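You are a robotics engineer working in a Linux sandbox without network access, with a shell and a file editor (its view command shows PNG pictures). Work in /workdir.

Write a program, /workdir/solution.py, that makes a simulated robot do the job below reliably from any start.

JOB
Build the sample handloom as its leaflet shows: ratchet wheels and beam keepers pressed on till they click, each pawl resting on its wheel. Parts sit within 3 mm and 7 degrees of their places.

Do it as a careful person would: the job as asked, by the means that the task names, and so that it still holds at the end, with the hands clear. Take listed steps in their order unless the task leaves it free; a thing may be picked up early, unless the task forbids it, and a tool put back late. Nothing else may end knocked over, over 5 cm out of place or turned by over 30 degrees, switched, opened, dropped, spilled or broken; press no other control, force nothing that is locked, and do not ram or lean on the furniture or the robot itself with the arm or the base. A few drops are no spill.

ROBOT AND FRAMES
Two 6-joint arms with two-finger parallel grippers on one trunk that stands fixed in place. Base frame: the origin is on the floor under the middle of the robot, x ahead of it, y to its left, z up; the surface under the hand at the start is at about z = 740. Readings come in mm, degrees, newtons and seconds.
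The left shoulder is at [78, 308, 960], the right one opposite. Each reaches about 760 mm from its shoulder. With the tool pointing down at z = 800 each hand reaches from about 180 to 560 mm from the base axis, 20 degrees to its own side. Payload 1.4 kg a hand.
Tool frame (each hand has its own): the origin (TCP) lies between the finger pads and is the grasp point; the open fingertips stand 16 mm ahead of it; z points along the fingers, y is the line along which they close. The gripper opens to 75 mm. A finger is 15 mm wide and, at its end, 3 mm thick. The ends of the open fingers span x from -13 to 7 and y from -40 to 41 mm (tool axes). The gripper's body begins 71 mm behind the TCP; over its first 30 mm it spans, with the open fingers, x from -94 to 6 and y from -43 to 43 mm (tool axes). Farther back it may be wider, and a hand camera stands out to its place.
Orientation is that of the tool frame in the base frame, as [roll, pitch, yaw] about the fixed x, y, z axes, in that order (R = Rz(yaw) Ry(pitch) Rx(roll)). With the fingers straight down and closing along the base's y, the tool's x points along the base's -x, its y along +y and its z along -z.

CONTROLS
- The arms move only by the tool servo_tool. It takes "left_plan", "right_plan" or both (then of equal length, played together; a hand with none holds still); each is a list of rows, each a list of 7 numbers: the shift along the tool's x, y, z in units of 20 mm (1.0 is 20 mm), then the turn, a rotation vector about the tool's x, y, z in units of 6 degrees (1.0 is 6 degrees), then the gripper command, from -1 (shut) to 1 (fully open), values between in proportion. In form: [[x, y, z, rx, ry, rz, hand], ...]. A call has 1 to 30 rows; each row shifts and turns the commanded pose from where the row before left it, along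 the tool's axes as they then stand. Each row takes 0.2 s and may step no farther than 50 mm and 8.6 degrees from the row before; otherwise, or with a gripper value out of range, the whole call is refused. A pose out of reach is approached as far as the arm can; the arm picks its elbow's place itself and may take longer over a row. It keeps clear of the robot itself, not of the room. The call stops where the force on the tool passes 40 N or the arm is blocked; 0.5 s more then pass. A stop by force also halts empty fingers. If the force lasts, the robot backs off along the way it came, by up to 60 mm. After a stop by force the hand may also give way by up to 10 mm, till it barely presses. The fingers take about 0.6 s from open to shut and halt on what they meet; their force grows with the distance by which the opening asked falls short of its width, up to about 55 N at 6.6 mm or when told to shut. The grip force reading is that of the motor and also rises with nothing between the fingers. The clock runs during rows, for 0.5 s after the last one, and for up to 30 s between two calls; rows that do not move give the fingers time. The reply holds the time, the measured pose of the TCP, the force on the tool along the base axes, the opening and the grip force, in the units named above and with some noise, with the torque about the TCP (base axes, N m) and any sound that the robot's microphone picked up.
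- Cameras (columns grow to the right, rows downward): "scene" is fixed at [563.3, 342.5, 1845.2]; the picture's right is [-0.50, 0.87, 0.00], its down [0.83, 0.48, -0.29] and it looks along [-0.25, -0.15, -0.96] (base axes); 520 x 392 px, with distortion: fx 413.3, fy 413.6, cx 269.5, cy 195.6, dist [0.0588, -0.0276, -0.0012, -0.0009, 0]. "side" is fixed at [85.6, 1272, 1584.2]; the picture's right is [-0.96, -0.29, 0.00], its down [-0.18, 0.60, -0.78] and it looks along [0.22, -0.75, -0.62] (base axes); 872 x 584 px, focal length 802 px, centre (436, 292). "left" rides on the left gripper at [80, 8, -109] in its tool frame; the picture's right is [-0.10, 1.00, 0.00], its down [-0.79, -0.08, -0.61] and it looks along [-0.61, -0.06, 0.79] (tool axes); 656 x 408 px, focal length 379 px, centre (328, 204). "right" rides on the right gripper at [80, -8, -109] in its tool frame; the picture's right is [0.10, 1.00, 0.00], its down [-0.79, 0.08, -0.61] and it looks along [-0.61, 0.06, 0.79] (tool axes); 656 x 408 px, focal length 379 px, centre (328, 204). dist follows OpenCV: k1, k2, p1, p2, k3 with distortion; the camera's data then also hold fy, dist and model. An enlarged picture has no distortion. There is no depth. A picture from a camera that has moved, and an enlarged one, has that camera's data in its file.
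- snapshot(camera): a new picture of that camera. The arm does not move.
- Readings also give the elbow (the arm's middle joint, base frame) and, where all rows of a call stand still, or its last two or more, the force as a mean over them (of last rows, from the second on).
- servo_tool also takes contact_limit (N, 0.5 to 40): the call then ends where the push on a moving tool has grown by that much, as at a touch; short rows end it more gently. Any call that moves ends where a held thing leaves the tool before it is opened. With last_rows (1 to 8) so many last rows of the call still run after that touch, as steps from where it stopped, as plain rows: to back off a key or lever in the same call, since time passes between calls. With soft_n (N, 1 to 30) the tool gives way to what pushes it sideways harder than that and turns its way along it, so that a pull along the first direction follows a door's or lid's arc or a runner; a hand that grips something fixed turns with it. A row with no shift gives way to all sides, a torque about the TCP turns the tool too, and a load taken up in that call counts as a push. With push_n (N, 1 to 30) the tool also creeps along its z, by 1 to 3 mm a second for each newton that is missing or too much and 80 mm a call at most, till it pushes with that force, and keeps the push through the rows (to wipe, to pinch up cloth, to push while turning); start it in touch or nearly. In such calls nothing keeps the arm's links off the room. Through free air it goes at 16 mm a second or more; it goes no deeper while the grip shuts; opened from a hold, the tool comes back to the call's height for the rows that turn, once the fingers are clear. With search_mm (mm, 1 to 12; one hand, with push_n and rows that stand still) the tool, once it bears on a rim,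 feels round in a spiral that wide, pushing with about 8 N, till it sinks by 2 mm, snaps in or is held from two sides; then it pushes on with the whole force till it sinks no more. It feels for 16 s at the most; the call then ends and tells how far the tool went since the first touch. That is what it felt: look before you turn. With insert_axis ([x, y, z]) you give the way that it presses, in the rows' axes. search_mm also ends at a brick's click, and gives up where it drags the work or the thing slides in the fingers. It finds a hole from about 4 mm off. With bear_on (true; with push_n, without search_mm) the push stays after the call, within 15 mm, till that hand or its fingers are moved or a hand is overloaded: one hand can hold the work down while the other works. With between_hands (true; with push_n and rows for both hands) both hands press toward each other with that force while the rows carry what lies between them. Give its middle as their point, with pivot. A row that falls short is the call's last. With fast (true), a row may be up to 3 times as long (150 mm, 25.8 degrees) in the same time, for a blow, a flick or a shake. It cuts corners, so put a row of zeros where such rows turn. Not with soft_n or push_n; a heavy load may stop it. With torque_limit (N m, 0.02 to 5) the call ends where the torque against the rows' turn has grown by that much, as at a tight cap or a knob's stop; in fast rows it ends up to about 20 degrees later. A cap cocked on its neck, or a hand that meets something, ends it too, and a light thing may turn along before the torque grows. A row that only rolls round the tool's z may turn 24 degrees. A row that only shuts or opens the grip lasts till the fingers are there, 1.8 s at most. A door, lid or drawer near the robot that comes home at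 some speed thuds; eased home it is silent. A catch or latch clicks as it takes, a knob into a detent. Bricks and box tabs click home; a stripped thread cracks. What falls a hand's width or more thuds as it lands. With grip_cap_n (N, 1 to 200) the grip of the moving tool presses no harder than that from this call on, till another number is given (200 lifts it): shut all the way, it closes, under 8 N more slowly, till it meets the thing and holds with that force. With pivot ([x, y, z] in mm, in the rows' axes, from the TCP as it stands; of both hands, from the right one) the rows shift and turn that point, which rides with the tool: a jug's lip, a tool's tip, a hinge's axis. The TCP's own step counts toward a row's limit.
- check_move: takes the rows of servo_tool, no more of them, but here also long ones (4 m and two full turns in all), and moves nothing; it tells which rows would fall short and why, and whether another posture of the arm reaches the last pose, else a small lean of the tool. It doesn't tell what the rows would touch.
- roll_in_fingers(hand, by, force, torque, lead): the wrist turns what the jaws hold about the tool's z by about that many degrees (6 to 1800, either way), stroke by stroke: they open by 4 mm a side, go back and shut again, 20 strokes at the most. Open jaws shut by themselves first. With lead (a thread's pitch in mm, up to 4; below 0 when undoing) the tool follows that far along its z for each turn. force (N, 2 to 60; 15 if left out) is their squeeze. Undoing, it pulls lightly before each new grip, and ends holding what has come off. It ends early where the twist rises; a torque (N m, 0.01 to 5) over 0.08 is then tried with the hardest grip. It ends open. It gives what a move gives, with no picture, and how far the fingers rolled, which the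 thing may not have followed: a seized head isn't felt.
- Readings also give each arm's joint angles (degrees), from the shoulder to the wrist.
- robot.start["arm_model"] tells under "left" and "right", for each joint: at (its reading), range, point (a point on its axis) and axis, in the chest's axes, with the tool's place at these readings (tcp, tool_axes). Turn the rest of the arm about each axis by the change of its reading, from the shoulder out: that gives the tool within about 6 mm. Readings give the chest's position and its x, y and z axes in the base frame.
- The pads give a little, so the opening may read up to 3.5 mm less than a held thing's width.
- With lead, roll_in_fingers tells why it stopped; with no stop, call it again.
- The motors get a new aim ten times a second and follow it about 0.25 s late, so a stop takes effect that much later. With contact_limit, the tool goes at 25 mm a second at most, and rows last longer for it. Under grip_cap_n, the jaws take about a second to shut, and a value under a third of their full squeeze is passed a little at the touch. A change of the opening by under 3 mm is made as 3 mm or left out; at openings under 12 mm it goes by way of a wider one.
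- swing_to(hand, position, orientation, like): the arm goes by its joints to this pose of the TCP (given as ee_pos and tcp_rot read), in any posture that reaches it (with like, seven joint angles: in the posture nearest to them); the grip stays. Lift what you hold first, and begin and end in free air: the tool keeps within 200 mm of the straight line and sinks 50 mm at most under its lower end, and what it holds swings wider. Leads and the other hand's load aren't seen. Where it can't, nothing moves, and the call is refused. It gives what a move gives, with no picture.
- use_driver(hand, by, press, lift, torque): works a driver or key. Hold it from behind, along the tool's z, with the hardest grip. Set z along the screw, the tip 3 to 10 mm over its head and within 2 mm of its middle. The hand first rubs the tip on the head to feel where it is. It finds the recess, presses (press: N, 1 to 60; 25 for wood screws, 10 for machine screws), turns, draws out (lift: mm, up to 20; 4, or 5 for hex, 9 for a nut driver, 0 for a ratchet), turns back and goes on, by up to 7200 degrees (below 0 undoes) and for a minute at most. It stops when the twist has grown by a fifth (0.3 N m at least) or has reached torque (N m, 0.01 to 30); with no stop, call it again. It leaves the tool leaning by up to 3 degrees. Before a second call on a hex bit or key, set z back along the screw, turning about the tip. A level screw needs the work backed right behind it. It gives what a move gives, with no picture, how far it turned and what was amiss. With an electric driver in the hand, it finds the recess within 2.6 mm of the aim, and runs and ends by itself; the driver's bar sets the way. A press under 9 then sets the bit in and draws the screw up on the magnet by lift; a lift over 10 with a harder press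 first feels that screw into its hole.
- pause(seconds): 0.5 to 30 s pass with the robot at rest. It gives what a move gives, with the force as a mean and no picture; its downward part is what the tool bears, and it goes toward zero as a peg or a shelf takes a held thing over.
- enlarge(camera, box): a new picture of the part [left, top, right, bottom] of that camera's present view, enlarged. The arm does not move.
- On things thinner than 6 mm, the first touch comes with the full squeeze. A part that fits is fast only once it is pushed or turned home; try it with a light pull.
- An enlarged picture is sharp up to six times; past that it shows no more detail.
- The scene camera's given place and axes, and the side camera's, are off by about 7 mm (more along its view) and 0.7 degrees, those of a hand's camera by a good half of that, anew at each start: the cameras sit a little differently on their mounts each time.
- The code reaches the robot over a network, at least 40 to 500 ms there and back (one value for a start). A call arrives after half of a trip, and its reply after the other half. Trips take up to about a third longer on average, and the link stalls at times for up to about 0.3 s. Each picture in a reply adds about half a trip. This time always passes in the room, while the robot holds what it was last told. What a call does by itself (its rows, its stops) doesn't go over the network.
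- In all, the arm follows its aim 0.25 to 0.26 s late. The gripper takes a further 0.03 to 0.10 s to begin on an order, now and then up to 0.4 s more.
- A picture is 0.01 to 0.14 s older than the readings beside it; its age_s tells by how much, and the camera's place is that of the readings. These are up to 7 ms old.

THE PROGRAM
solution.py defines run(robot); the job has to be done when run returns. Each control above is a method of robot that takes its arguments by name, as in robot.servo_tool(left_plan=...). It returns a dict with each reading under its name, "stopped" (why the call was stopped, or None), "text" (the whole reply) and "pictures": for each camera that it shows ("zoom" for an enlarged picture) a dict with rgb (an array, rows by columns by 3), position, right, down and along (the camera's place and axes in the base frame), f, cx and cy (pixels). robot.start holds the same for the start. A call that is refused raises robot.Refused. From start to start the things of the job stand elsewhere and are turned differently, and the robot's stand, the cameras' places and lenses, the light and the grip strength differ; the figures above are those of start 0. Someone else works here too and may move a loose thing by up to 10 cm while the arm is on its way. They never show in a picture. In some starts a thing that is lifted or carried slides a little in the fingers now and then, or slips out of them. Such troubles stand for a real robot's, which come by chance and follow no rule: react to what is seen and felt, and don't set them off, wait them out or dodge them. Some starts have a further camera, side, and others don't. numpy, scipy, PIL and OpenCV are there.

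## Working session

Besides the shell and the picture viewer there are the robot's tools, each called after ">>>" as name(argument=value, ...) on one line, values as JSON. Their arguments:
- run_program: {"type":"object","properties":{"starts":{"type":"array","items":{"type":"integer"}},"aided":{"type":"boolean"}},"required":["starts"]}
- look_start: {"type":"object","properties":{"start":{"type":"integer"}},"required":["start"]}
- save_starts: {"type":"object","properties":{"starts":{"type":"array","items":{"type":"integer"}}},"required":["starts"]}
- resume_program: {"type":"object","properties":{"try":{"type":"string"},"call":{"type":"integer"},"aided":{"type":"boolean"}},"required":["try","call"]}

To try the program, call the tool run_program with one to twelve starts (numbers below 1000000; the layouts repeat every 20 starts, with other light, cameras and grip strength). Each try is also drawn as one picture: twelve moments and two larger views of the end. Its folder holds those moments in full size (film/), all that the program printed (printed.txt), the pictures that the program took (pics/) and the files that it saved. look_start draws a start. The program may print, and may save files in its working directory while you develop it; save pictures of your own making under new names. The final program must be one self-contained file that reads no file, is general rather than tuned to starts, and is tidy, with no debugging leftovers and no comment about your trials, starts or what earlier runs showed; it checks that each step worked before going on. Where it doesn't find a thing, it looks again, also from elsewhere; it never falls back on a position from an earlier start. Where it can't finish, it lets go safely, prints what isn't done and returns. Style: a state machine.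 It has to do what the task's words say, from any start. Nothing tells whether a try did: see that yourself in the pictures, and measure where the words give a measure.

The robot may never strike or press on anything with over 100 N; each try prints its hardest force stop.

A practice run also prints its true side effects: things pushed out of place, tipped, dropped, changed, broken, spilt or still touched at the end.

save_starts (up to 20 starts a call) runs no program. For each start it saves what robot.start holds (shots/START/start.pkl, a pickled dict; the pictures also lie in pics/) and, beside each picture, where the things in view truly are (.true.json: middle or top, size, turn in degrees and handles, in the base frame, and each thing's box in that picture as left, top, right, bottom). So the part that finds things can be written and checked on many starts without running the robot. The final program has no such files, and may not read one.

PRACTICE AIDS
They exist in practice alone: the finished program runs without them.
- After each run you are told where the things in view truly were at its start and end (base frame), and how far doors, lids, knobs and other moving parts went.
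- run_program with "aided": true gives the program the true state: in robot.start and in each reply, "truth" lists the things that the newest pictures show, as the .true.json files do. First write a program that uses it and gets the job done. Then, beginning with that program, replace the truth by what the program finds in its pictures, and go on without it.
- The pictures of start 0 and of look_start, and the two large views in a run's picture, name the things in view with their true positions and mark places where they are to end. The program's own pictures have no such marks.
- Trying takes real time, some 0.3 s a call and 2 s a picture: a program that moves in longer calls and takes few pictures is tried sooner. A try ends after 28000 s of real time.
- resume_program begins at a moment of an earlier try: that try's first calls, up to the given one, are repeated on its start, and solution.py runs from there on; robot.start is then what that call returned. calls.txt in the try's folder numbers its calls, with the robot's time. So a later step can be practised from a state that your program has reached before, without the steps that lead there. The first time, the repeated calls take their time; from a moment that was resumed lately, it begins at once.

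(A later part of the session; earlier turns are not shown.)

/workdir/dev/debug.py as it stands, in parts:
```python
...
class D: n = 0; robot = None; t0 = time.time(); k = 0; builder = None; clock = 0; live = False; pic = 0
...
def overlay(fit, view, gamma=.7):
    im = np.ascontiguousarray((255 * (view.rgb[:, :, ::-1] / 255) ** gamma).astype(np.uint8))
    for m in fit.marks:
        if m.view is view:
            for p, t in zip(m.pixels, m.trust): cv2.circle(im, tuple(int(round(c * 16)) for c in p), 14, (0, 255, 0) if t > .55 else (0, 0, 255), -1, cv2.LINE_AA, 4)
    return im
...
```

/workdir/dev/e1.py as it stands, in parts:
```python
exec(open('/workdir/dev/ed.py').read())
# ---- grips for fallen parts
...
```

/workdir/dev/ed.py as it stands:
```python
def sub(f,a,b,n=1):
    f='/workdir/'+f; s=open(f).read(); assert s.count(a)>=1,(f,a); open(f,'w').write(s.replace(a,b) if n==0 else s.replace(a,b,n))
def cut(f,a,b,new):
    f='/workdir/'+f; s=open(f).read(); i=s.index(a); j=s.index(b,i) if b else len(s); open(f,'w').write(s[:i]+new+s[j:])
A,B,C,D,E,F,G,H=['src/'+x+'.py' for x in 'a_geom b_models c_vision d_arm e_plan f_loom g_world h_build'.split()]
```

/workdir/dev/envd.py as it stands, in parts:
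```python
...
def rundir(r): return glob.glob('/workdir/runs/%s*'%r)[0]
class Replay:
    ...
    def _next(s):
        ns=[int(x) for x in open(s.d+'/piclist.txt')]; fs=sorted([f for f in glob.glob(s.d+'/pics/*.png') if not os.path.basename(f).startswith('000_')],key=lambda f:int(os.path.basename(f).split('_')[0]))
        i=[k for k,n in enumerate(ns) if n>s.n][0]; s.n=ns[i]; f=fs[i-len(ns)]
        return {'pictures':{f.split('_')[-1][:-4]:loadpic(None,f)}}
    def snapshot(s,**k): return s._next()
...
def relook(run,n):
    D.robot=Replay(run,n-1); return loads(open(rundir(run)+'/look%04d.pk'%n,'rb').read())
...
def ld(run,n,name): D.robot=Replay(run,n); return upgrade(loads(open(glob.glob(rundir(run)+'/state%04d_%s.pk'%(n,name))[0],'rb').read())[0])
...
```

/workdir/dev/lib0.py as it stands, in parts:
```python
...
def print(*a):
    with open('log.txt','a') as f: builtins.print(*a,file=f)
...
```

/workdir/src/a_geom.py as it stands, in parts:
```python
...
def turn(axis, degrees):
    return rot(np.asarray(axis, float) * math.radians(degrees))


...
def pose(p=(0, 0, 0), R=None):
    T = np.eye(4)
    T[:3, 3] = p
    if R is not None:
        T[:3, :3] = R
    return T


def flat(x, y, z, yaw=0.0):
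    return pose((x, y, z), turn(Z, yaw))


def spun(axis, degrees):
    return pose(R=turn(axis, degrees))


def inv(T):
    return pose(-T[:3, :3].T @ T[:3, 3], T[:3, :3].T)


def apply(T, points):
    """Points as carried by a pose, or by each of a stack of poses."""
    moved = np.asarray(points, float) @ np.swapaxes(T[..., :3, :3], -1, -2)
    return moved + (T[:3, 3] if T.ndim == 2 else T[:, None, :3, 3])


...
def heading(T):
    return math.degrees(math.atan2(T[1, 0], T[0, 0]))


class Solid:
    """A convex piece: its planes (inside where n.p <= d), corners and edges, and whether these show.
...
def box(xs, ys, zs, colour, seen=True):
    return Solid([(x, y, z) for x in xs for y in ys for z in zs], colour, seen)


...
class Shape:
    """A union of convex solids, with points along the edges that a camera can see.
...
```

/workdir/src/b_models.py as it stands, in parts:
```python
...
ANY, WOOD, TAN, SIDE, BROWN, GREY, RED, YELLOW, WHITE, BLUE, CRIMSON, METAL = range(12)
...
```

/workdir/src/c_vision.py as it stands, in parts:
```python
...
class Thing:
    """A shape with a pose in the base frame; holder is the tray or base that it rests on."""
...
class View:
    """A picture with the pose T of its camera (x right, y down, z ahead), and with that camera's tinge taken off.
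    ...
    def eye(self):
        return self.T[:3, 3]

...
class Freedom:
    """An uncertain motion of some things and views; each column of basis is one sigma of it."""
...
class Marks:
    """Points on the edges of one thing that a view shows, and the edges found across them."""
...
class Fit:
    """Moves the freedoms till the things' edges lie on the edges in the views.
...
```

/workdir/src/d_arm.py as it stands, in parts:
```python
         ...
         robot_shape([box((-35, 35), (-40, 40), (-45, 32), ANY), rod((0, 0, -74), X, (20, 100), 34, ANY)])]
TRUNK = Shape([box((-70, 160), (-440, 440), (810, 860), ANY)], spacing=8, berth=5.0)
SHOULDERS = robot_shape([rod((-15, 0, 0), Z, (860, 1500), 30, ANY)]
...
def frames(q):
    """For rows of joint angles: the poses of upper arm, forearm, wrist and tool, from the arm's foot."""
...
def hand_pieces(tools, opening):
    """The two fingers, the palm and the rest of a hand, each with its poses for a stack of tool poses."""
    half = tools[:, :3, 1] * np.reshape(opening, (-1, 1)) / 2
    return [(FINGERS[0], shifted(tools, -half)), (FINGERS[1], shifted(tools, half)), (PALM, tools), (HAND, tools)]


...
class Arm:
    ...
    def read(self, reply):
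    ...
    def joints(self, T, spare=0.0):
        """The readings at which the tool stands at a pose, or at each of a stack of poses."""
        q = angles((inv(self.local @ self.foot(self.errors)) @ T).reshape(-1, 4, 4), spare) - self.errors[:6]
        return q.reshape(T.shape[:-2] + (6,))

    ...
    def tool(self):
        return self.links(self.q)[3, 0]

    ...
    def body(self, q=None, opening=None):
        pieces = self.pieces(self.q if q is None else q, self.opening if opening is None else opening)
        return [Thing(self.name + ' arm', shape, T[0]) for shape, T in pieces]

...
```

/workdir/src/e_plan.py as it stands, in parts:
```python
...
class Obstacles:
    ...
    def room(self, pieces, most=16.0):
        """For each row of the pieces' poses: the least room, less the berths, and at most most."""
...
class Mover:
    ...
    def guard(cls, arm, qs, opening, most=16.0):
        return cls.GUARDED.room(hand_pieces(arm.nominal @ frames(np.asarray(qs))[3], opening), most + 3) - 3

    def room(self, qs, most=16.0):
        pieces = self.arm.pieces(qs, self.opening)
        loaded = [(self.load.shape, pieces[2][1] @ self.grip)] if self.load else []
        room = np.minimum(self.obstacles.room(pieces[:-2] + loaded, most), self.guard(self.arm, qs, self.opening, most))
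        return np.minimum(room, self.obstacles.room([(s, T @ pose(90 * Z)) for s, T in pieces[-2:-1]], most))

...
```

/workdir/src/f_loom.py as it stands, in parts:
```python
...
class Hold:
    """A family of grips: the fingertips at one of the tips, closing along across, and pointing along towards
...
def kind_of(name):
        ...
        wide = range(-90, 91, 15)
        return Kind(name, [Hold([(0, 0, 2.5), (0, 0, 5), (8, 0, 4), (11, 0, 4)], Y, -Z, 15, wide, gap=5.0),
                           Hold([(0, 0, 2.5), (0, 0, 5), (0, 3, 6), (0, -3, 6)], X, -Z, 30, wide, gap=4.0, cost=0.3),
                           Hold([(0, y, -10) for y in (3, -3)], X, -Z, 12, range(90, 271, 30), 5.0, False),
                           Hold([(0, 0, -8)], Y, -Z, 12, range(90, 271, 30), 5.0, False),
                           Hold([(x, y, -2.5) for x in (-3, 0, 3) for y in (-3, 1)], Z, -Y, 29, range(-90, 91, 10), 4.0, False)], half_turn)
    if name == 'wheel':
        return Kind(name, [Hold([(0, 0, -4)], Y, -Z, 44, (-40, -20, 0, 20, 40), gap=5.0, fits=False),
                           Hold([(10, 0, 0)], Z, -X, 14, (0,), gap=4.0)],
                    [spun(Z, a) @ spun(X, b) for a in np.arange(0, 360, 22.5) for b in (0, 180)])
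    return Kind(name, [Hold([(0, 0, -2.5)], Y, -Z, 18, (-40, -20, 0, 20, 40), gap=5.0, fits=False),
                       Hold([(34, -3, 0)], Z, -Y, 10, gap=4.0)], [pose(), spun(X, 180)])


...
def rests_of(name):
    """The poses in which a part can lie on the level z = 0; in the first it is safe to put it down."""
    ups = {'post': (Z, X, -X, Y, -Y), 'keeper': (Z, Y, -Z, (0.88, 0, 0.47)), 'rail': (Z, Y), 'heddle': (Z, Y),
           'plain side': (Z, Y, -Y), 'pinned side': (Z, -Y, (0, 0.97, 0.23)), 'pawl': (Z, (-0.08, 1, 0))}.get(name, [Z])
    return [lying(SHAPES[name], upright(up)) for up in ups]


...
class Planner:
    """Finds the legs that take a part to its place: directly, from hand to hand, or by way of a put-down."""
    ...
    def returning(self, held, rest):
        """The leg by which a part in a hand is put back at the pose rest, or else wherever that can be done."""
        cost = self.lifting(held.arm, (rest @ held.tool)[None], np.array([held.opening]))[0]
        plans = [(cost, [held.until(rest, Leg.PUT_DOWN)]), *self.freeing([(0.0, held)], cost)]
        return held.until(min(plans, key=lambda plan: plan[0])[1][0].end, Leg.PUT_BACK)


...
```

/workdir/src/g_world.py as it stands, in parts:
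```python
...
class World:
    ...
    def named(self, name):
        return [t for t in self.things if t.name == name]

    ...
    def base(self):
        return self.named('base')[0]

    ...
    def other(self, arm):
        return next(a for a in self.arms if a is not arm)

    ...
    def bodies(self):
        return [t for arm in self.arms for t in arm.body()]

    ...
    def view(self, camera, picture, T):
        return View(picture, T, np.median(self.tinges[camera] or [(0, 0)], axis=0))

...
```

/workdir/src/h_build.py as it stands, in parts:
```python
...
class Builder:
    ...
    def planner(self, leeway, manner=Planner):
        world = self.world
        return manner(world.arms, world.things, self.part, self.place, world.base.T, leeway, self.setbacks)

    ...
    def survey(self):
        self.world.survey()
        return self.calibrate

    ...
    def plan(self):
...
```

```bash
cd /workdir; for s in 178 169 176 160; do grep -E "fit .*trunk" runs/056_start$s/log.txt | head -1 | cut -c1-330; done; python3 - <<'EOF'
import cv2,glob,re,numpy as np
ims=[]
for s in (178,169,176,160):
    d='runs/056_start%d/'%s
    l=[l for l in open(d+'log.txt') if ' fit ' in l and 'trunk' in l][0]; k=int(l.split()[2])
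    fs=sorted(glob.glob(d+'f%04d_*.jpg'%k)); print(fs)
EOF
sed -n 260,352p src/c_vision.py
```

```text
16    fit 17  sc 898 cam [17.8  6.4 -1.1] 0.3 | fittings tray 0.84/775 [10.5  2.2  0. ] 0.3 | frame tray 0.84/780 [11.6  1.6  0. ] 0.1 | base 0.97/955  | leaflet 0.99/150  | trunk 0.62/278  8.5s
16    fit 17  sc 884 cam [ 5.8  1.8 -1.9] 1.0 | fittings tray 0.96/785 [17.1 16.2  0. ] 0.0 | frame tray 0.88/780 [15.7 14.1  0. ] 0.2 | base 0.90/963  | leaflet 0.93/164  | trunk 0.60/236  7.0s
16    fit 17  sc 906 cam [-2.3  5.7 -9.4] 0.8 | fittings tray 0.92/768 [-7.4  8.9  0. ] 0.6 | frame tray 0.87/779 [0.2 5.9 0. ] 0.8 | base 0.85/1001  | leaflet 0.83/185  | trunk 0.78/161  7.1s
16    fit 17  sc 870 cam [ 7.9  4.3 -3.3] 0.8 | fittings tray 0.91/780 [-6.4  4.2  0. ] 0.2 | frame tray 0.86/746 [-5.1  2.5  0. ] 0.1 | base 0.91/923  | leaflet 0.90/162  | trunk 0.85/204  5.8s
['runs/056_start178/f0017_16.jpg']
['runs/056_start169/f0017_16.jpg']
['runs/056_start176/f0017_16.jpg']
['runs/056_start160/f0017_16.jpg']
    steps = [cell * np.arange(-n, n + 1) for n in (np.array(span) / cell).astype(int) + half]
    points = np.stack(np.broadcast_arrays(centre[0] + steps[0], centre[1] + steps[1][:, None], level), -1)
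    pixels, depth = view.project(points)
    seen = view.shows(pixels) & (depth > 40)
    seen[seen] = cast(view.eye, points[seen] - view.eye, screens, lambda t: max(t.shape.fringe, 0))[0] > 1
    rgb = view.sample(pixels)
    colours = {s.colour for shape, _ in group for s in shape.solids} - {ANY, METAL}
    votes = {c: ((vote(rgb, c) - 0.4) * seen).astype(np.float32) for c in colours}
    found = []
    for yaw in yaws:
        labels = stencil(group, flat(*centre, yaw), view.eye, level, cell, half)
        rim = cv2.dilate(labels, np.ones((3, 3), np.uint8), iterations=3) * (labels == 0)
        score, total = 0.0, 0.0
        for colour in colours:
            for sign, cells in ((1, labels == colour), (-2, rim == colour)):
                if cells.any():
                    kernel = cells.astype(np.float32) * np.float32(sign / math.sqrt(cells.sum()))
                    score, total = score + cv2.matchTemplate(votes[colour], kernel, cv2.TM_CCORR), total + np.abs(kernel).sum()
        peaks = np.argwhere(score >= cv2.dilate(score, np.ones((7, 7), np.uint8)))
        for i, j in peaks[np.argsort(-score[tuple(peaks.T)])[:count]]:
            found.append((2 * score[i, j] / total, flat(*points[i + half, j + half, :2], centre[2], yaw)))
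    best = []
    for score, T in sorted(found, key=lambda f: -f[0]):
        if len(best) < count and all(apart(T, other)[0] > 6 * cell or apart(T, other)[1] > 40 for _, other in best):
            best.append((score, T))
    return best


class Clues:
    """What a view shows that the known things don't account for, as maps on a grid of cell pixels:
    one for the edges of each direction, and one for each colour."""

    WAYS, UNSEEN = 12, 0.25

    def __init__(self, view, known, shape, centre, span):
        """The shape will be sought up to span mm from centre."""
        self.view, self.shape, self.centre = view, shape, centre
        self.pixel, depth = view.project(centre)
        self.scale = view.f / depth
        self.cell = cell = max(2, round(self.scale * shape.reach / 45))
        x, y = (cv2.Sobel(view.rgb, cv2.CV_32F, k, 1 - k, scale=0.25) for k in (1, 0))
        cosine, sine = (x * x - y * y).sum(2), 2 * (x * y).sum(2)
        sharp = np.clip((np.hypot(cosine, sine) ** 0.5 / (view.rgb.mean(2) + 30) - 0.06) / 0.1, 0, 1)
        ways = np.arctan2(sine, cosine)
        for marks in (Marks(view, thing, known, 9999) for thing in known):
            for ends in (marks.pixels[:, None] + marks.tangent[:, None] * [[-3], [3]]).round().astype(np.int32):
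                cv2.line(sharp, *ends.tolist(), self.UNSEEN / 2, 5)
        near = np.ones((2 * cell + 1, 2 * cell + 1), np.uint8)
        maps = [cv2.dilate(sharp * np.clip(4 * np.cos(ways - 2 * math.pi * k / self.WAYS) - 2.6, 0, 1), near)[::cell, ::cell]
                for k in range(self.WAYS)]
        maps += [vote(view.rgb[::cell, ::cell], colour) for colour in range(len(PALETTE))]
        pixels = np.dstack(np.meshgrid(*[np.arange(0, n, cell) for n in view.size]))
        screens = [t for t in known + view.screens if t.name not in FLOORS and t.name != 'table']
        hidden = np.isfinite(cast(view.eye, view.rays(pixels.reshape(-1, 2)), screens, lambda t: t.shape.fringe)[0])
        maps = np.where(hidden.reshape(pixels.shape[:2]), self.UNSEEN, maps).astype(np.float32)
        self.span, extent = (int(size * self.scale / cell) + 1 for size in (span, 2 * shape.reach))
        self.edge = self.span + extent + int(np.abs(self.pixel - np.clip(self.pixel, 0, view.size)).max() / cell) + 2
        self.maps = np.pad(maps, [(0, 0), (self.edge,) * 2, (self.edge,) * 2])

    def pattern(self, T):
        """The maps and the cells in which the shape shows at the pose T, each with its weight."""
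        view, shape, eye = self.view, self.shape, apply(inv(T), self.view.eye)
        points, tangents = shape.outline(eye)
        rng = np.random.default_rng(0)
        some = rng.permutation(len(points))[:150]
        some = some[shape.hit(eye, points[some] - eye, -0.1)[0] > 0.997]
        rims = view.project(apply(T, points[some]))[0]
        dx, dy = (view.project(apply(T, points[some] + tangents[some]))[0] - rims).T
        ways = (np.arctan2(dx, -dy) * self.WAYS / math.pi).round().astype(int) % self.WAYS
        inner = rng.uniform(shape.low, shape.high, (60, 3))
        at, solids = shape.hit(eye, inner - eye, -1.0)
        colours = np.array([s.colour for s in shape.solids])[solids]
        keep = np.isfinite(at) & (colours != METAL)
        cells = np.vstack([rims, view.project(apply(T, inner[keep]))[0]]) / self.cell
        weights = np.r_[np.full(len(ways), 0.65 / max(len(ways), 1)), np.full(keep.sum(), 0.35 / max(keep.sum(), 1))]
        return np.r_[ways, self.WAYS + colours[keep]], cells.round().astype(int), weights.astype(np.float32)

    def cells(self, points):
        """Where some points lie in a chart."""
        shifts = (self.view.project(points)[0] - self.pixel) / self.cell
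        return tuple((shifts.round().astype(int).clip(-self.span, self.span) + self.span).T[::-1])

    def chart(self, R):
        """How well the shape shows, turned by R, with its middle in each cell round the centre."""
        ks, cells, weights = self.pattern(pose(self.centre - R @ self.shape.middle, R))
        size = 2 * self.span + 1
        return sum(weight * self.maps[k, i:i + size, j:j + size]
                   for k, (j, i), weight in zip(ks, cells + self.edge - self.span, weights))

    def ray(self, chart):
        """The ray through the best cell of a chart."""
        shift = np.array(np.unravel_index(chart.argmax(), chart.shape)[::-1]) - self.span
        return unit(self.view.rays(self.pixel + shift * self.cell))
```

```bash
cd /workdir; cat > dev/t.py <<'EOF'
exec(open('/workdir/dev/envd.py').read())
ims=[]
for s,off in ((178,(10,8)),(169,(20,8)),(176,(-14,8)),(160,(-3,7))):
    run='056_start%d'%s; d=rundir(run)
    n=int(os.path.basename(sorted(glob.glob(d+'/state*_lay_out.pk'))[0])[5:9]); b=ld(run,n,'lay_out'); w=b.world
    ns=[int(x) for x in open(d+'/piclist.txt')]
    r=Replay(run,12); p=r._next()['pictures']; v=View(p['zoom'],w.overhead); print(v.size,v.f,w.overhead[:3,3])
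    im=np.ascontiguousarray((255*(v.rgb[:,:,::-1]/255)**.6).astype(np.uint8))
    for o,c in (((0,0),(0,0,255)),(off,(0,255,0))):
        t=Thing('trunk',TRUNK,pose((*o,0)))
        m=Marks(v,t,[t],9999)
        for q in m.pixels[::2]: cv2.circle(im,tuple(int(round(x*16)) for x in q),12,c,-1,cv2.LINE_AA,4)
    h=im.shape[0]; ims.append(im[h*2//5:])
im=np.vstack([np.hstack(ims[:2]),np.hstack(ims[2:])]); print(im.shape)
cv2.imwrite('v/a.png',cv2.resize(im,(1600,int(1600*im.shape[0]/im.shape[1])),interpolation=cv2.INTER_AREA))
EOF
python3 dev/t.py
```

```text
[520 392] 495.1 [ -94.9  267.3 2271.2]
[520 392] 434.3 [ 651.2  135.4 1820.2]
[520 392] 427.3 [ 219.2   18.4 1789.8]
[520 392] 374.5 [ 130.3  430.5 1818.2]
(472, 1040, 3)
```

View /workdir/v/a.png

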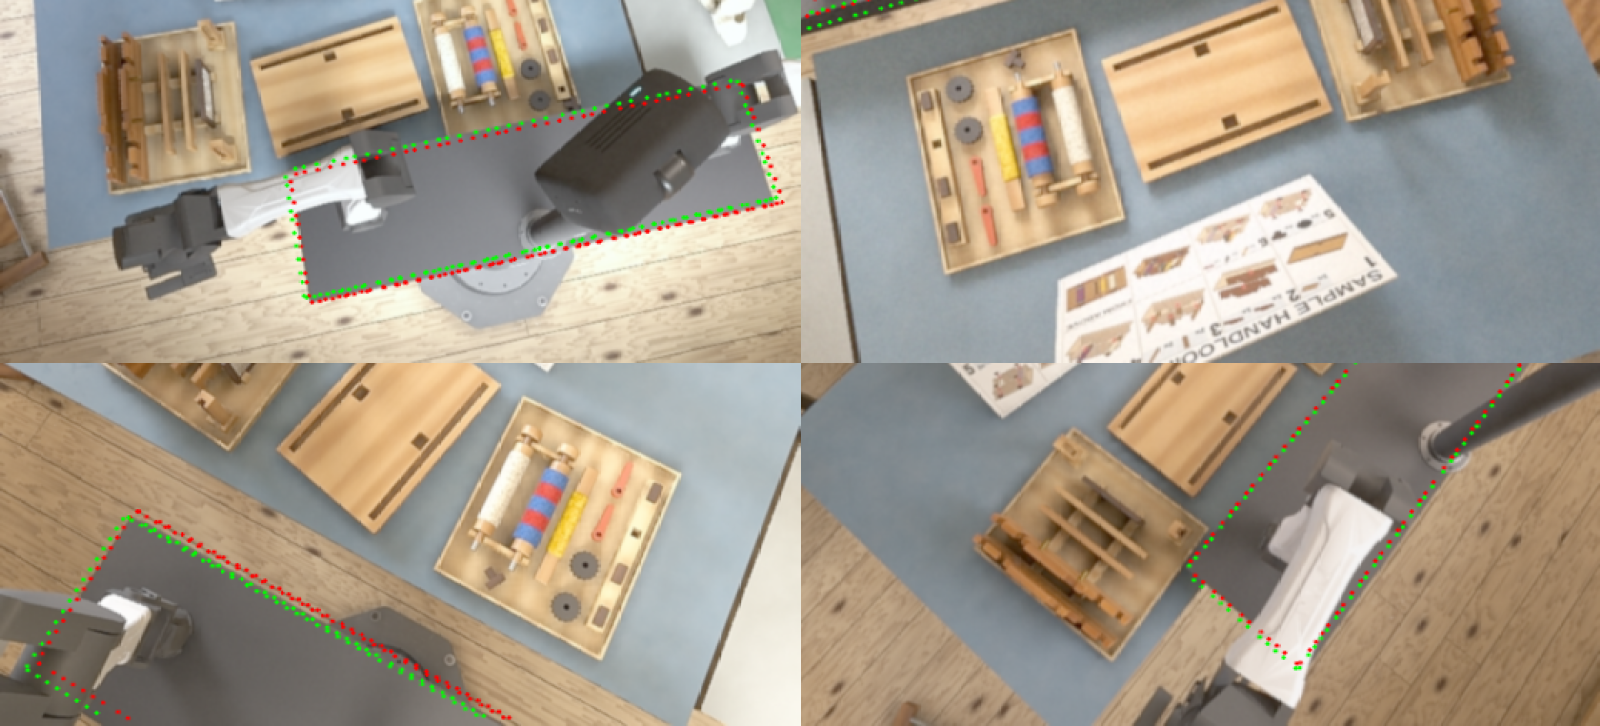

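```bash
cd /workdir; grep -n "PALETTE = " -A16 src/*.py | cut -c1-170; cat > dev/t.py <<'EOF'
exec(open('/workdir/dev/envd.py').read())
D.quiet=True
G=Shape([box((-70, 160), (-440, 440), (810, 860), GREY)], spacing=8, berth=5.0)
for s,off in ((178,10),(169,20),(176,-14),(160,-3),(179,-8),(172,-6),(163,-3)):
    run='056_start%d'%s; d=rundir(run); out={0:[],1:[]}
    for f in sorted(glob.glob(d+'/look*.pk')):
        n=int(os.path.basename(f)[4:8]); w,a,k=relook(run,n); arm=a[0]
        T=arm.tool@arm.mount
        probe=View(D.robot.start['pictures'][arm.name],T)
        if len(Marks(probe,w.trunk,w.things+w.bodies()[:0]+arm.body()[:3],160).points)<25: continue
        v=w.view(arm.name,D.robot.snapshot()['pictures'][arm.name],T)
        for i,sh in enumerate((TRUNK,G)):
            t=Thing('trunk',sh,pose())
            fit=Fit([v],[t],[x for x in w.things if x is not w.trunk]+[t]+arm.body()[:3]+w.other(arm).body(),[Freedom([t],t.T[:3,3],(10,0,0),0),Freedom([v],v.eye,0,0.2)],12,80)
            v.T=T
            out[i].append('%.0f(%.1f/%d)'%(t.T[0,3],fit.support[t],fit.count[t]))
    print(s,off); print('  any ',' '.join(out[0][:22])); print('  grey',' '.join(out[1][:22]))
EOF
timeout 550 python3 dev/t.py
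```

```text
src/b_models.py:13:PALETTE = np.array([
src/b_models.py-14-    [0] * 6, tint(-0.38, -0.88, 0.42, 0.42, 0.10), tint(-0.29, -0.70, 0.42, 0.38, 0.10),
src/b_models.py-15-    tint(-0.54, -1.25, 0.28, 0.70, 0.15), tint(-0.29, -0.52, 0.45, 0.55, 0.14),
src/b_models.py-16-    tint(-0.04, -0.08, 0.45, 0.30, 0.12), tint(-0.92, -1.35, 0.55, 0.50, 0.18),
src/b_models.py-17-    tint(-0.28, -2.10, 0.03, 0.90, 0.20), tint(-0.09, -0.22, 0.50, 0.28, 0.10),
src/b_models.py-18-    tint(0.35, 0.85, 0.55, 0.45, 0.14), tint(-1.30, -1.45, 0.70, 0.55, 0.22), [0] * 6])
src/b_models.py-19-SHADES = {WHITE: 1, GREY: -1, BROWN: -1}
src/b_models.py-20-
src/b_models.py-21-ORIGIN = (0, 0, 0)
src/b_models.py-22-
src/b_models.py-23-
src/b_models.py-24-def mirrored(make):
src/b_models.py-25-    return [make(s) for s in (-1, 1)]
src/b_models.py-26-
src/b_models.py-27-
src/b_models.py-28-def base_shape():
src/b_models.py-29-    """The origin is the middle of the top; x runs along the grooves."""
178 10
  any  12(0.4/35) -4(0.5/32) -17(0.5/40) 13(0.6/30) 0(0.0/0) 0(0.0/0) 0(0.0/0) 2(0.0/27) 16(0.5/80) 24(0.6/57) -17(0.6/66) 11(1.0/43) -14(0.6/69) 12(1.0/44) 11(0.7/63) 12(1.0/13) 17(0.6/82) 19(0.6/82) 12(0.9/73) 14(0.2/34) 16(0.4/45) 12(0.6/80)
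  grey -21(0.5/39) -4(0.5/32) -17(0.5/40) 1(0.3/29) 0(0.0/0) 0(0.0/0) 0(0.0/0) 2(0.0/26) 16(0.5/80) 24(0.6/57) -17(0.5/66) 11(1.0/43) -15(0.5/69) 12(1.0/44) 11(0.6/63) 12(0.9/13) 17(0.6/82) 19(0.6/82) 5(0.6/74) -1(0.0/29) 16(0.4/45) 12(0.6/80)
169 20
  any  1(0.0/38) -3(0.0/39) -0(0.2/32) -1(0.2/26) 19(0.5/32) -0(0.1/28) -0(0.1/35) 1(0.1/40) 23(0.4/57) 24(0.5/81) 1(0.0/33) 1(0.0/36) -1(0.1/38) -4(0.2/36) 20(0.6/72) 21(0.6/63) 5(0.2/64) 5(0.3/44) -2(0.2/33) -3(0.1/36) 0(0.1/25)
  grey -0(0.0/38) -2(0.0/40) -0(0.1/32) -1(0.0/26) 19(0.3/32) -0(0.0/27) -0(0.0/35) 1(0.0/41) -7(0.1/56) 1(0.1/75) 0(0.0/33) 5(0.0/36) -1(0.0/38) -4(0.2/36) 20(0.6/72) 21(0.5/63) 4(0.2/65) 2(0.2/43) -2(0.2/33) -2(0.0/36) 0(0.0/25)
176 -14
  any  -0(0.7/80) 9(0.6/80) 1(0.6/80) -3(0.5/70) -3(0.6/75) -1(0.6/65) 1(0.7/27) 12(0.6/64) 6(0.7/80) -5(0.6/80) 9(0.9/60) -12(0.6/58) 7(0.8/77) -5(0.5/80) 8(0.9/60) -12(0.6/59) 7(0.7/79) -5(0.6/78) -2(0.6/48) -12(0.6/61) 10(0.6/40) 12(0.7/64)
  grey -0(0.7/80) 9(0.6/80) 1(0.6/80) -3(0.5/70) -3(0.5/75) -1(0.5/65) 1(0.6/28) 8(0.5/64) -9(0.5/80) -5(0.6/80) -7(0.6/67) -12(0.5/58) -8(0.5/78) -5(0.5/80) -8(0.6/67) -12(0.6/59) -8(0.5/79) -5(0.6/78) -2(0.6/48) -12(0.6/61) 10(0.6/40) 8(0.5/66)
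160 -3
  any  3(0.4/28) 2(0.4/31) 7(0.6/41) -2(0.5/43) 9(0.5/36) 4(0.8/38) -2(0.7/35) -1(0.8/58) 5(0.7/30) 12(0.6/35) 9(0.7/26) 3(0.6/27) 1(0.5/24) -3(0.4/29) 13(0.7/26) 9(0.7/26) 4(0.6/29) 2(0.6/26) 2(0.6/36) -1(0.7/44) -1(1.0/32) 17(0.7/33)
  grey 3(0.4/28) 2(0.4/31) 7(0.5/41) -2(0.4/43) 2(0.5/40) 4(0.4/38) -2(0.7/35) -1(0.8/58) 5(0.6/30) 12(0.5/35) 9(0.7/26) 3(0.6/27) 6(0.5/24) 7(0.5/28) 13(0.7/26) 9(0.7/26) 4(0.6/29) 3(0.5/26) 2(0.6/36) -1(0.7/44) -1(1.0/32) 17(0.7/33)
179 -8
  any  9(0.7/40) 9(0.6/47) 12(0.6/43) -2(0.5/31) -1(0.5/30) -2(0.6/30) -5(1.0/34) 5(0.7/28) 6(0.7/41) 15(0.6/40) 4(0.7/31) 8(0.8/28) 8(0.7/34) -1(1.0/30) -2(0.6/53) 10(0.7/42) 11(0.7/43) 6(0.7/34) 7(0.6/44) 8(0.7/47) 9(0.6/31) -5(0.6/39)
  grey 9(0.6/40) 9(0.5/47) 10(0.6/43) -3(0.5/31) -1(0.5/30) -2(0.6/30) -5(0.6/34) 5(0.7/28) 6(0.7/41) 15(0.6/40) 4(0.7/31) 8(0.7/28) 8(0.5/34) -1(1.0/30) -2(0.6/53) 7(0.6/42) 11(0.7/43) 6(0.7/34) 6(0.6/44) 8(0.7/47) 9(0.6/31) -5(0.6/39)
172 -6
  any  -5(0.7/31) -1(0.6/31) 3(0.6/79) 2(0.6/81) 4(0.6/80) -3(0.5/32) 2(0.5/42) 1(0.5/26) 3(0.6/30) 6(0.6/29) 11(0.6/75) -3(1.0/37) -1(0.7/80) -3(1.0/42) 5(0.6/46) 4(0.6/49) 6(0.4/25) -8(0.6/66) -3(1.0/47) 2(0.9/48) -2(1.0/42) 16(0.8/28)
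  grey -5(0.7/31) -1(0.6/31) 3(0.6/79) 2(0.6/81) 4(0.6/80) 1(0.4/32) 2(0.4/42) 1(0.5/26) 3(0.5/30) 6(0.6/29) 2(0.5/71) -3(0.9/37) -1(0.6/80) -3(1.0/42) 5(0.5/46) 4(0.5/49) -15(0.4/29) -8(0.6/66) -3(1.0/47) -3(1.0/45) -2(1.0/42) 16(0.8/28)
163 -3
  any  -1(0.5/46) 1(0.4/46) 1(0.4/66) 11(0.6/44) 11(0.6/46) 5(0.6/78) 9(0.6/80) 7(0.6/81) -1(0.5/36) 4(0.5/37) 6(0.6/28) 5(0.6/43) 7(0.6/35) 7(0.5/30) 2(0.7/31) 2(0.7/38) -0(0.6/52) -1(0.6/57) 7(0.7/74) 3(0.6/82) 5(0.6/80) 7(0.7/82)
  grey 5(0.4/46) 7(0.4/47) 7(0.3/67) 11(0.5/44) 11(0.6/46) 5(0.6/78) 9(0.6/80) 6(0.6/81) -20(0.5/43) 4(0.2/37) -18(0.5/34) -1(0.5/44) 1(0.5/37) 1(0.5/32) 2(0.2/31) 2(0.3/38) 4(0.6/52) -1(0.6/57) 6(0.6/74) 3(0.5/82) 2(0.7/81) 7(0.5/82)
```

```bash
cd /workdir; cat > dev/t.py <<'EOF'
exec(open('/workdir/dev/envd.py').read())
D.quiet=True
zs=(810,820,826,830,834,840,850); Ss=[Shape([box((-70, 160), (-440, 440), (z, 860), ANY)], spacing=8, berth=5.0) for z in zs]
ims=[]
for s,off in ((178,10),(169,20),(176,-14),(179,-8),(163,-3)):
    run='056_start%d'%s; d=rundir(run); out=[]
    for f in sorted(glob.glob(d+'/look*.pk')):
        n=int(os.path.basename(f)[4:8]); w,a,k=relook(run,n); arm=a[0]
        T=arm.tool@arm.mount
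        probe=View(D.robot.start['pictures'][arm.name],T)
        if len(Marks(probe,w.trunk,w.things+arm.body()[:3],160).points)<55: continue
        v=w.view(arm.name,D.robot.snapshot()['pictures'][arm.name],T); row=[]
        for sh in Ss:
            t=Thing('trunk',sh,pose((off+2,0,0)))
            fit=Fit([v],[t],[x for x in w.things if x is not w.trunk]+[t]+arm.body()[:3]+w.other(arm).body(),[Freedom([t],t.T[:3,3],(4,0,0),0),Freedom([v],v.eye,0,0.2)],12,80)
            if sh is Ss[0] and len(out)in(1,4): ims.append(overlay(fit,v))
            v.T=T; row.append((fit.support[t],t.T[0,3]))
        out.append(row)
    out=np.array(out); print(s,off,len(out),out[:,:,0].mean(0)*100,np.median(out[:,:,1],0))
ims=[cv2.resize(i,(520,323)) for i in ims[:9]]
cv2.imwrite('v/a.png',np.vstack([np.hstack(ims[k:k+3]) for k in (0,3,6)]))
EOF
timeout 550 python3 dev/t.py
```

```text
178 10 88 [52.6 49.4 49.6 49.9 50.  51.6 53. ] [13.5 13.5 13.5 13.6 13.6 13.3 12.9]
169 20 5 [51.7 52.  54.  54.5 53.4 56.9 55.4] [22.8 23.1 22.6 22.3 23.1 22.7 22.9]
176 -14 22 [54.3 50.7 51.1 51.2 49.5 48.8 46.4] [ -6.7  -6.8  -5.6  -5.9  -6.8 -10.6 -11.5]
179 -8 5 [52.1 48.3 48.2 48.5 50.6 52.9 53.5] [-2.4 -4.  -3.5 -3.5 -4.  -4.  -3.8]
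163 -3 11 [57.  57.5 55.7 55.4 57.5 55.8 59.3] [4.6 4.5 4.6 4.7 2.  4.5 1.8]
```

View /workdir/v/a.png

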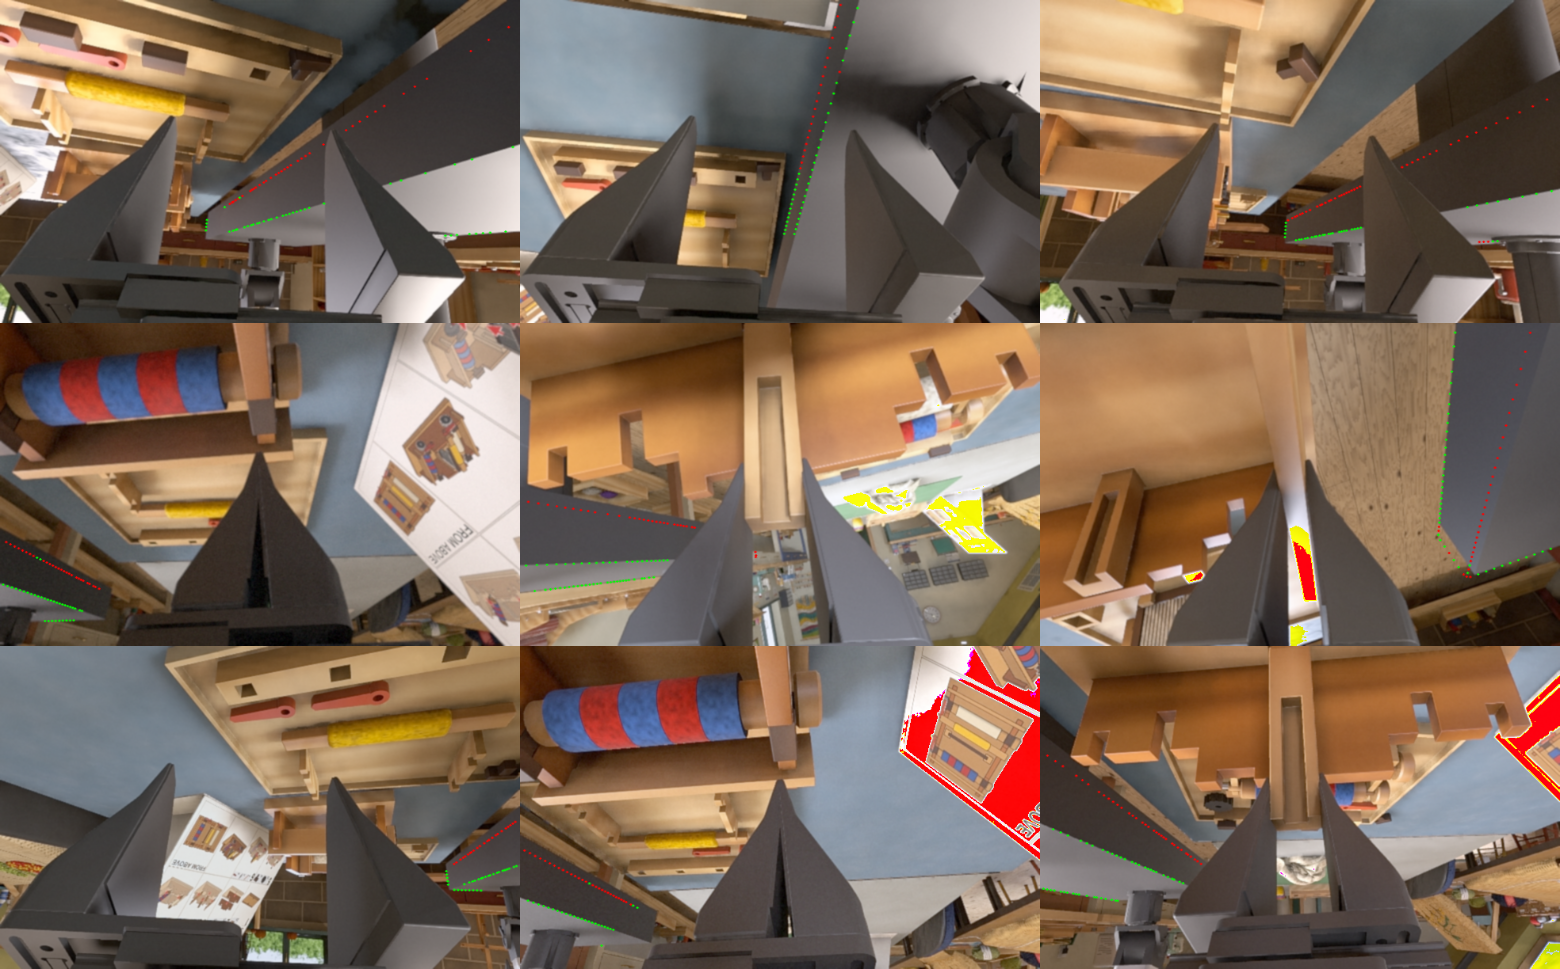

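```bash
cd /workdir; sed -i 's/zs=(810,820,826,830,834,840,850)/zs=(780,785,790,795,800,805)/; s/if sh is Ss\[0\] and len(out)in(1,4)/if sh is Ss[2] and len(out)in(1,4)/' dev/t.py; timeout 550 python3 dev/t.py
```

```text
178 10 88 [63.4 60.8 65.7 91.6 88.4 56.3] [13.2 13.5 13.8 13.8 12.8 13.5]
169 20 5 [66.6 69.9 68.  99.  93.9 50.2] [22.7 23.4 23.  19.6 30.7 23.3]
176 -14 22 [63.5 64.7 68.1 81.4 82.4 61.3] [-11.2 -11.4 -10.5 -10.3 -11.6 -11.6]
179 -8 5 [75.2 73.4 68.3 95.1 92.  53.7] [-3.7  1.2 -3.6 -3.3  1.2 -3.6]
163 -3 11 [73.7 68.1 73.  92.1 90.3 61.7] [4.5 4.8 4.4 1.4 5.2 4.9]
```

```bash
cd /workdir; cat > dev/offs.py <<'EOF'
TRUE={160:(345,172,-89),163:(343,245,-175),165:(482,307,-89),168:(413,201,-174),169:(421,214,-86),171:(536,208,-88),172:(341,250,-178),173:(418,177,-88),174:(421,236,166),176:(490,195,-12),178:(333,317,-83),179:(401,161,-91)}
SIDE={160:(325,614),163:(345,713),165:(436,741),168:(350,619),169:(389,659),171:(453,665),172:(301,682),173:(455,608),174:(417,708),176:(503,632),178:(362,766),179:(345,606)}
PAWL={160:(380,-223),163:(384,-120),165:(447,-94),168:(395,-188),169:(452,-183),171:(513,-174),172:(378,-122),173:(443,-217),174:(458,-131),176:(496,-183),178:(365,-76),179:(336,-243)}
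def frame_of(w,s):
    "true -> mine"
    mid=lambda t:apply(t.T,t.shape.middle)[:2]
    a=np.array([mid(w.base),mid(w.named('plain side')[0]),min((mid(t) for t in w.named('pawl')),key=lambda p:np.linalg.norm(p-PAWL[s]))]); b=np.array([TRUE[s][:2],SIDE[s],PAWL[s]],float)
    da,db=a[1]-a[2],b[1]-b[2]; yaw=np.degrees(np.arctan2(*da[::-1])-np.arctan2(*db[::-1]))
    R=turn(Z,yaw); return pose(np.r_[a[0],0]-R@np.r_[b[0],0],R)
EOF
cat > dev/t.py <<'EOF'
exec(open('/workdir/dev/envd.py').read()); exec(open('dev/offs.py').read())
D.quiet=True
body=Shape([box((-66, 156), (-425, 425), (800, 857), ANY)])
def edge(a,b): return Shape([Solid([np.array(p)+d for p in (a,b) for d in np.vstack([np.eye(3),-np.eye(3)])*.01],ANY,seen=False)],lines=[(a,b)],spacing=8,fringe=0)
E={'front':((160,-400,860),(160,400,860),X),'frontlow':((160,-400,797),(160,400,797),X),'rear':((-70,-400,860),(-70,400,860),X),'rearlow':((-70,-400,797),(-70,400,797),X),'left':((-60,440,860),(150,440,860),Y),'right':((-60,-440,860),(150,-440,860),Y)}
for s in TRUE:
    run='056_start%d'%s; d=rundir(run)
    n=int(os.path.basename(sorted(glob.glob(d+'/state*_lay_out.pk'))[0])[5:9]); b=ld(run,n,'lay_out'); w=b.world
    F=frame_of(w,s); p=Replay(run,12)._next()['pictures']['zoom']; out=[]
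    for name,(a,c,ax) in E.items():
        v=View(p,w.overhead); t=Thing(name,edge(a,c),F)
        fit=Fit([v],[t],[Thing('b',body,F),w.things[2]]+w.bodies(),[Freedom([t],F[:3,3],6*ax,0)],12,200)
        if fit.count[t]>10: out.append('%s %.0f(%.1f/%d)'%(name,(inv(F)@t.T)[:3,3]@ax,fit.support[t],fit.count[t]))
    print(s,F[:2,3],'%.1f'%heading(F),w.overhead[:3,3].round(),' '.join(out))
EOF
timeout 550 python3 dev/t.py
```

```text
160 [-3.   6.3] 0.1 [ 130.  431. 1818.] front 3(1.0/71) frontlow 5(1.0/66) rear -9(0.7/15)
163 [-3.1  5. ] 0.1 [ 113.  461. 1859.] front 3(1.0/78) frontlow 6(1.0/74) rear -10(0.9/52)
165 [-2.5  8.3] -0.0 [ 163.  166. 1954.] front 2(1.0/69) frontlow 2(1.0/66) rear -9(1.0/48)
168 [-5.6  7.2] -0.0 [ 442.  321. 2229.] front 5(0.9/63) frontlow 4(1.0/61) rear -10(0.9/31) left -6(1.0/14)
169 [20.1  8.1] -0.1 [ 651.  135. 1820.] front 5(1.0/82) frontlow 4(0.9/82) rear -6(1.0/51) left -8(1.0/18)
171 [-2.  -6.6] -0.0 [  42.  126. 2271.] front 2(1.0/72) rear -8(0.7/25)
172 [-6.3  6.5] -0.1 [ 378.   21. 1973.] front 6(1.0/69) frontlow -6(1.0/68) rear -9(1.0/51) left -6(0.9/17)
173 [ -3.4 -10.4] -0.1 [ 169.  260. 1827.] front 3(1.0/82) frontlow 3(1.0/80)
174 [-7.3 -9. ] -0.0 [ 645.   79. 1966.] front 5(1.0/63) frontlow 5(1.0/61) rear -7(1.0/42) left -8(1.0/14) right 8(1.0/14)
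176 [-14.2   8.4] -0.0 [ 219.   18. 1790.] front 7(0.9/64) frontlow 3(0.9/62) left -8(0.9/17)
178 [9.3 8.6] -0.1 [ -95.  267. 2271.] front 3(0.7/49) rear -10(1.0/72) rearlow -9(1.0/69) right 7(1.0/11)
179 [-7.6  7.2] 0.0 [ 487.  151. 1858.] front 5(1.0/84) frontlow 5(1.0/80) rear -9(1.0/59) left -7(1.0/20)
```

```bash
cd /workdir; cat > dev/t.py <<'EOF'
exec(open('/workdir/dev/ed.py').read())
sub(D,"TRUNK = Shape([box((-70, 160), (-440, 440), (810, 860), ANY)], spacing=8, berth=5.0)","TRUNK = Shape([box((-78.5, 163.5), (-432, 432), (797, 860), ANY)], spacing=8, fringe=3.0, berth=4.0)")
sub(E,"cls.GUARDED.room(hand_pieces(arm.nominal @ frames(np.asarray(qs))[3], opening), most + 3) - 3","cls.GUARDED.room(hand_pieces(arm.nominal @ frames(np.asarray(qs))[3], opening), most + 1) - 1")
sub(F,"[spun(Z, a) @ spun(X, b) for a in np.arange(0, 360, 22.5) for b in (0, 180)]","[spun(Z, a) @ spun(X, b) for a in np.arange(0, 360, 22.5) for b in (0, 180)]")
EOF
python3 dev/t.py; sed -n '/^class Shape/,/def outline/p' src/a_geom.py; cat > dev/t.py <<'EOF'
exec(open('/workdir/dev/envd.py').read()); exec(open('dev/offs.py').read())
D.quiet=True
import sys
for s in list(TRUE)[int(sys.argv[1])::2]:
    run='056_start%d'%s; d=rundir(run)
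    n=int(os.path.basename(sorted(glob.glob(d+'/state*_survey.pk'))[0])[5:9]); b=ld(run,n,'survey'); w=b.world
    w.park=lambda a:None
    w.survey(); F=frame_of(w,s)
    print(s,F[:2,3],'%.1f'%heading(F),w.overhead[:3,3].round(),flush=True)
EOF
(timeout 560 python3 dev/t.py 0 > /tmp/o0 2>&1 & timeout 560 python3 dev/t.py 1 > /tmp/o1 2>&1; wait); cat /tmp/o0 /tmp/o1
```

```text
class Shape:
    """A union of convex solids, with points along the edges that a camera can see.

    holes and lines add edges, fringe is the doubtful zone round it in a picture, and berth the room
    that anything else must leave it."""

    def __init__(self, solids, holes=(), lines=(), spacing=2.0, fringe=-0.3, berth=0.0):
        self.solids, self.spacing, self.fringe, self.berth = solids, spacing, fringe, berth
        self.normals = np.vstack([s.normals for s in solids])
        self.offsets = np.concatenate([s.offsets for s in solids])
        self.starts = np.cumsum([0] + [len(s.offsets) for s in solids[:-1]])
        self.corners = np.vstack([s.corners for s in solids])
        self.low, self.high = self.corners.min(0), self.corners.max(0)
        self.middle, self.reach = (self.low + self.high) / 2, np.linalg.norm(self.high - self.low) / 2
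        rims = [(e, s.round[1], s.round[2]) for s in solids if s.round for e in s.round[0]]
        marks = [along(a, b, spacing) for s in solids if s.seen for a, b in s.lines]
        marks += [ring(c, axis, r, max(16, int(6.3 * r / spacing))) for c, axis, r in rims]
        points, tangents = (np.vstack([m[k] for m in marks] + [np.zeros((0, 3))]) for k in (0, 1))
        keep = self.creased(points, tangents)
        marks = [(points[keep], tangents[keep])] + [ring(np.array(c, float), axis, r, 24) for c, axis, r in holes]
        marks += [along(np.array(a), np.array(b), spacing) for a, b in lines]
        self.points, self.tangents = (np.vstack([m[k] for m in marks]) for k in (0, 1))

    def probes(self):
        """Points on its corners and edges, to feel for collisions with."""
        spread = []
        for solid in self.solids:
            spacing = max(np.linalg.norm(np.ptp(solid.corners, axis=0)) / 9, 4.5)
            spread += [solid.corners] + [along(a, b, spacing)[0] for a, b in solid.lines
                                         if np.linalg.norm(b - a) > 1.4 * spacing]
        points = np.vstack(spread)
        points = points[np.unique(points // 1.5, axis=0, return_index=True)[1]]
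        return points[self.depth(points) > -0.2]

    def depth(self, points):
        """About how far each point lies outside the shape; below zero inside."""
        return np.maximum.reduceat(points @ self.normals.T - self.offsets, self.starts, axis=1).min(1)

    def creased(self, points, tangents):
        """Tells the true edges from seams between solids that lie flush."""
        u = unit(np.cross(tangents, [0.31, 0.53, 0.79]))
        v = np.cross(tangents, u)
        inside = sum(self.depth(points + 0.3 * (math.cos(a) * u + math.sin(a) * v)) < 0
                     for a in np.arange(16) * math.pi / 8 + 0.01)
        return (np.abs(inside - 8) > 1) & (inside < 15)

    def outline(self, eye):
160 [ 0.7 -1.5] 0.0 [ 132.  422. 1818.]
165 [ 1.1 -0.1] 0.0 [ 167.  158. 1954.]
169 [-1.1  0.5] -0.1 [ 632.  128. 1820.]
172 [-0.5 -0. ] -0.1 [ 357.   14. 1972.]
174 [-1.2 -0.2] -0.1 [ 650.   88. 1966.]
178 [0.2 0.4] -0.1 [-106.  259. 2270.]
163 [ 0.7 -2.7] 0.0 [ 115.  454. 1858.]
168 [ 0.1 -0.2] -0.0 [ 411.  314. 2230.]
171 [1.3 0.6] -0.1 [  45.  134. 2271.]
173 [ 0.2 -1.3] -0.1 [ 172.  269. 1827.]
176 [-4.2  0.2] -0.1 [ 230.   10. 1790.]
179 [-0.6 -0.2] 0.0 [ 488.  143. 1859.]
```

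```bash
cd /workdir; cat > dev/t.py <<'EOF'
exec(open('/workdir/dev/ed.py').read())
sub(F,"Hold([(10, 0, 0)], Z, -X, 14, (0,), gap=4.0)]","Hold([(10, 0, 0)], Z, -X, 14, (-7.5, 0, 7.5), gap=4.0)]")
sub(F,"'pawl': (Z, (-0.08, 1, 0))}.get(name, [Z])","'pawl': (Z, (-0.08, 1, 0)),\n           'wheel': (Z, X)}.get(name, [Z])")
EOF
python3 dev/t.py; cat > dev/t.py <<'EOF'
exec(open('/workdir/dev/envd.py').read())
import time
for run,n in (('056_start176',726),('056_start168',762),('056_start168',790)):
    b=ld(run,n,'plan'); t0=time.time(); P=b.planner(1.8); c,legs=P.plan(b.held); print(run,n,c,time.time()-t0)
    if legs:
        l=legs[-1]; print('  z',(l.end@l.tool)[:3,2].round(2).tolist())
    if b.held:
        l=b.planner(3.5).returning(b.held,b.rested.T); print('  back',l.end[:3,3],l.end[2,:3],l.arm.joints(l.end@l.tool))
for run in ('056_start176','056_start168'):
    n=int(os.path.basename(sorted(glob.glob(rundir(run)+'/state*_lay_out.pk'))[0])[5:9]); b=ld(run,n,'lay_out'); w=b.world
    y=w.base.T[1,3]
    for h in (-25,-12,0,12):
        row=[]
        for x in (360,385,410,435,460):
            T=flat(x,y,762,h); things=[Thing(t.name,t.shape,T if t.name=='base' else t.T) for t in w.things]; loose=list(things); bad=[];tot=0
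            for place in b.places:
                part=loose.pop([t.name for t in loose].index(place.kind))
                c=np.min(list(Planner(w.arms,things,part,place,T).last_costs.values())); part.T=T@place.home
                if np.isfinite(c): tot+=c
                else: bad.append(place.kind[:5]+('+' if place.T[0,3]>0 else '-'))
            row.append('%d: %.0f %s'%(x,tot,','.join(bad)))
        print(run,h,' | '.join(row),flush=True)
EOF
timeout 560 python3 dev/t.py
```

```text
   PLAN wheel 8.0 [('right', 'pass'), ('left', 'place')]
056_start176 726 7.9974112628239435 2.4941563606262207
  z [0.13, -0.03, -0.99]
   PLAN wheel 7.9 [('right', 'pass'), ('left', 'place')]
056_start168 762 7.909865903789297 2.909517765045166
  z [0.13, 0.01, -0.99]
   PLAN wheel 53.8 [('left', 'put down')]
056_start168 790 53.84753123006356 1.8703160285949707
  z [-0.03, -0.01, -1.0]
  back [340.2 -83.8 766.5] [ 0.4 -0.9  0. ] [-48.1  56.9  63.3  60.6  -2.1  90.9]
056_start176 -25 360: 9  | 385: 10  | 410: 10  | 435: 11  | 460: 12 
056_start176 -12 360: 9  | 385: 10  | 410: 11  | 435: 10 rail+ | 460: 10 rail+
056_start176 0 360: 9  | 385: 9  | 410: 10  | 435: 10 rail+ | 460: 7 rail+,wheel+,pawl+
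056_start176 12 360: 9  | 385: 9  | 410: 10  | 435: 7 wheel+,pawl+ | 460: 8 wheel+,pawl+
056_start168 -25 360: 9  | 385: 9  | 410: 10  | 435: 10  | 460: 11 
056_start168 -12 360: 9  | 385: 9  | 410: 11  | 435: 11  | 460: 10 rail+
056_start168 0 360: 9  | 385: 9  | 410: 10  | 435: 12  | 460: 12 rail+
056_start168 12 360: 9  | 385: 9  | 410: 10  | 435: 11  | 460: 7 wheel+,pawl+
```

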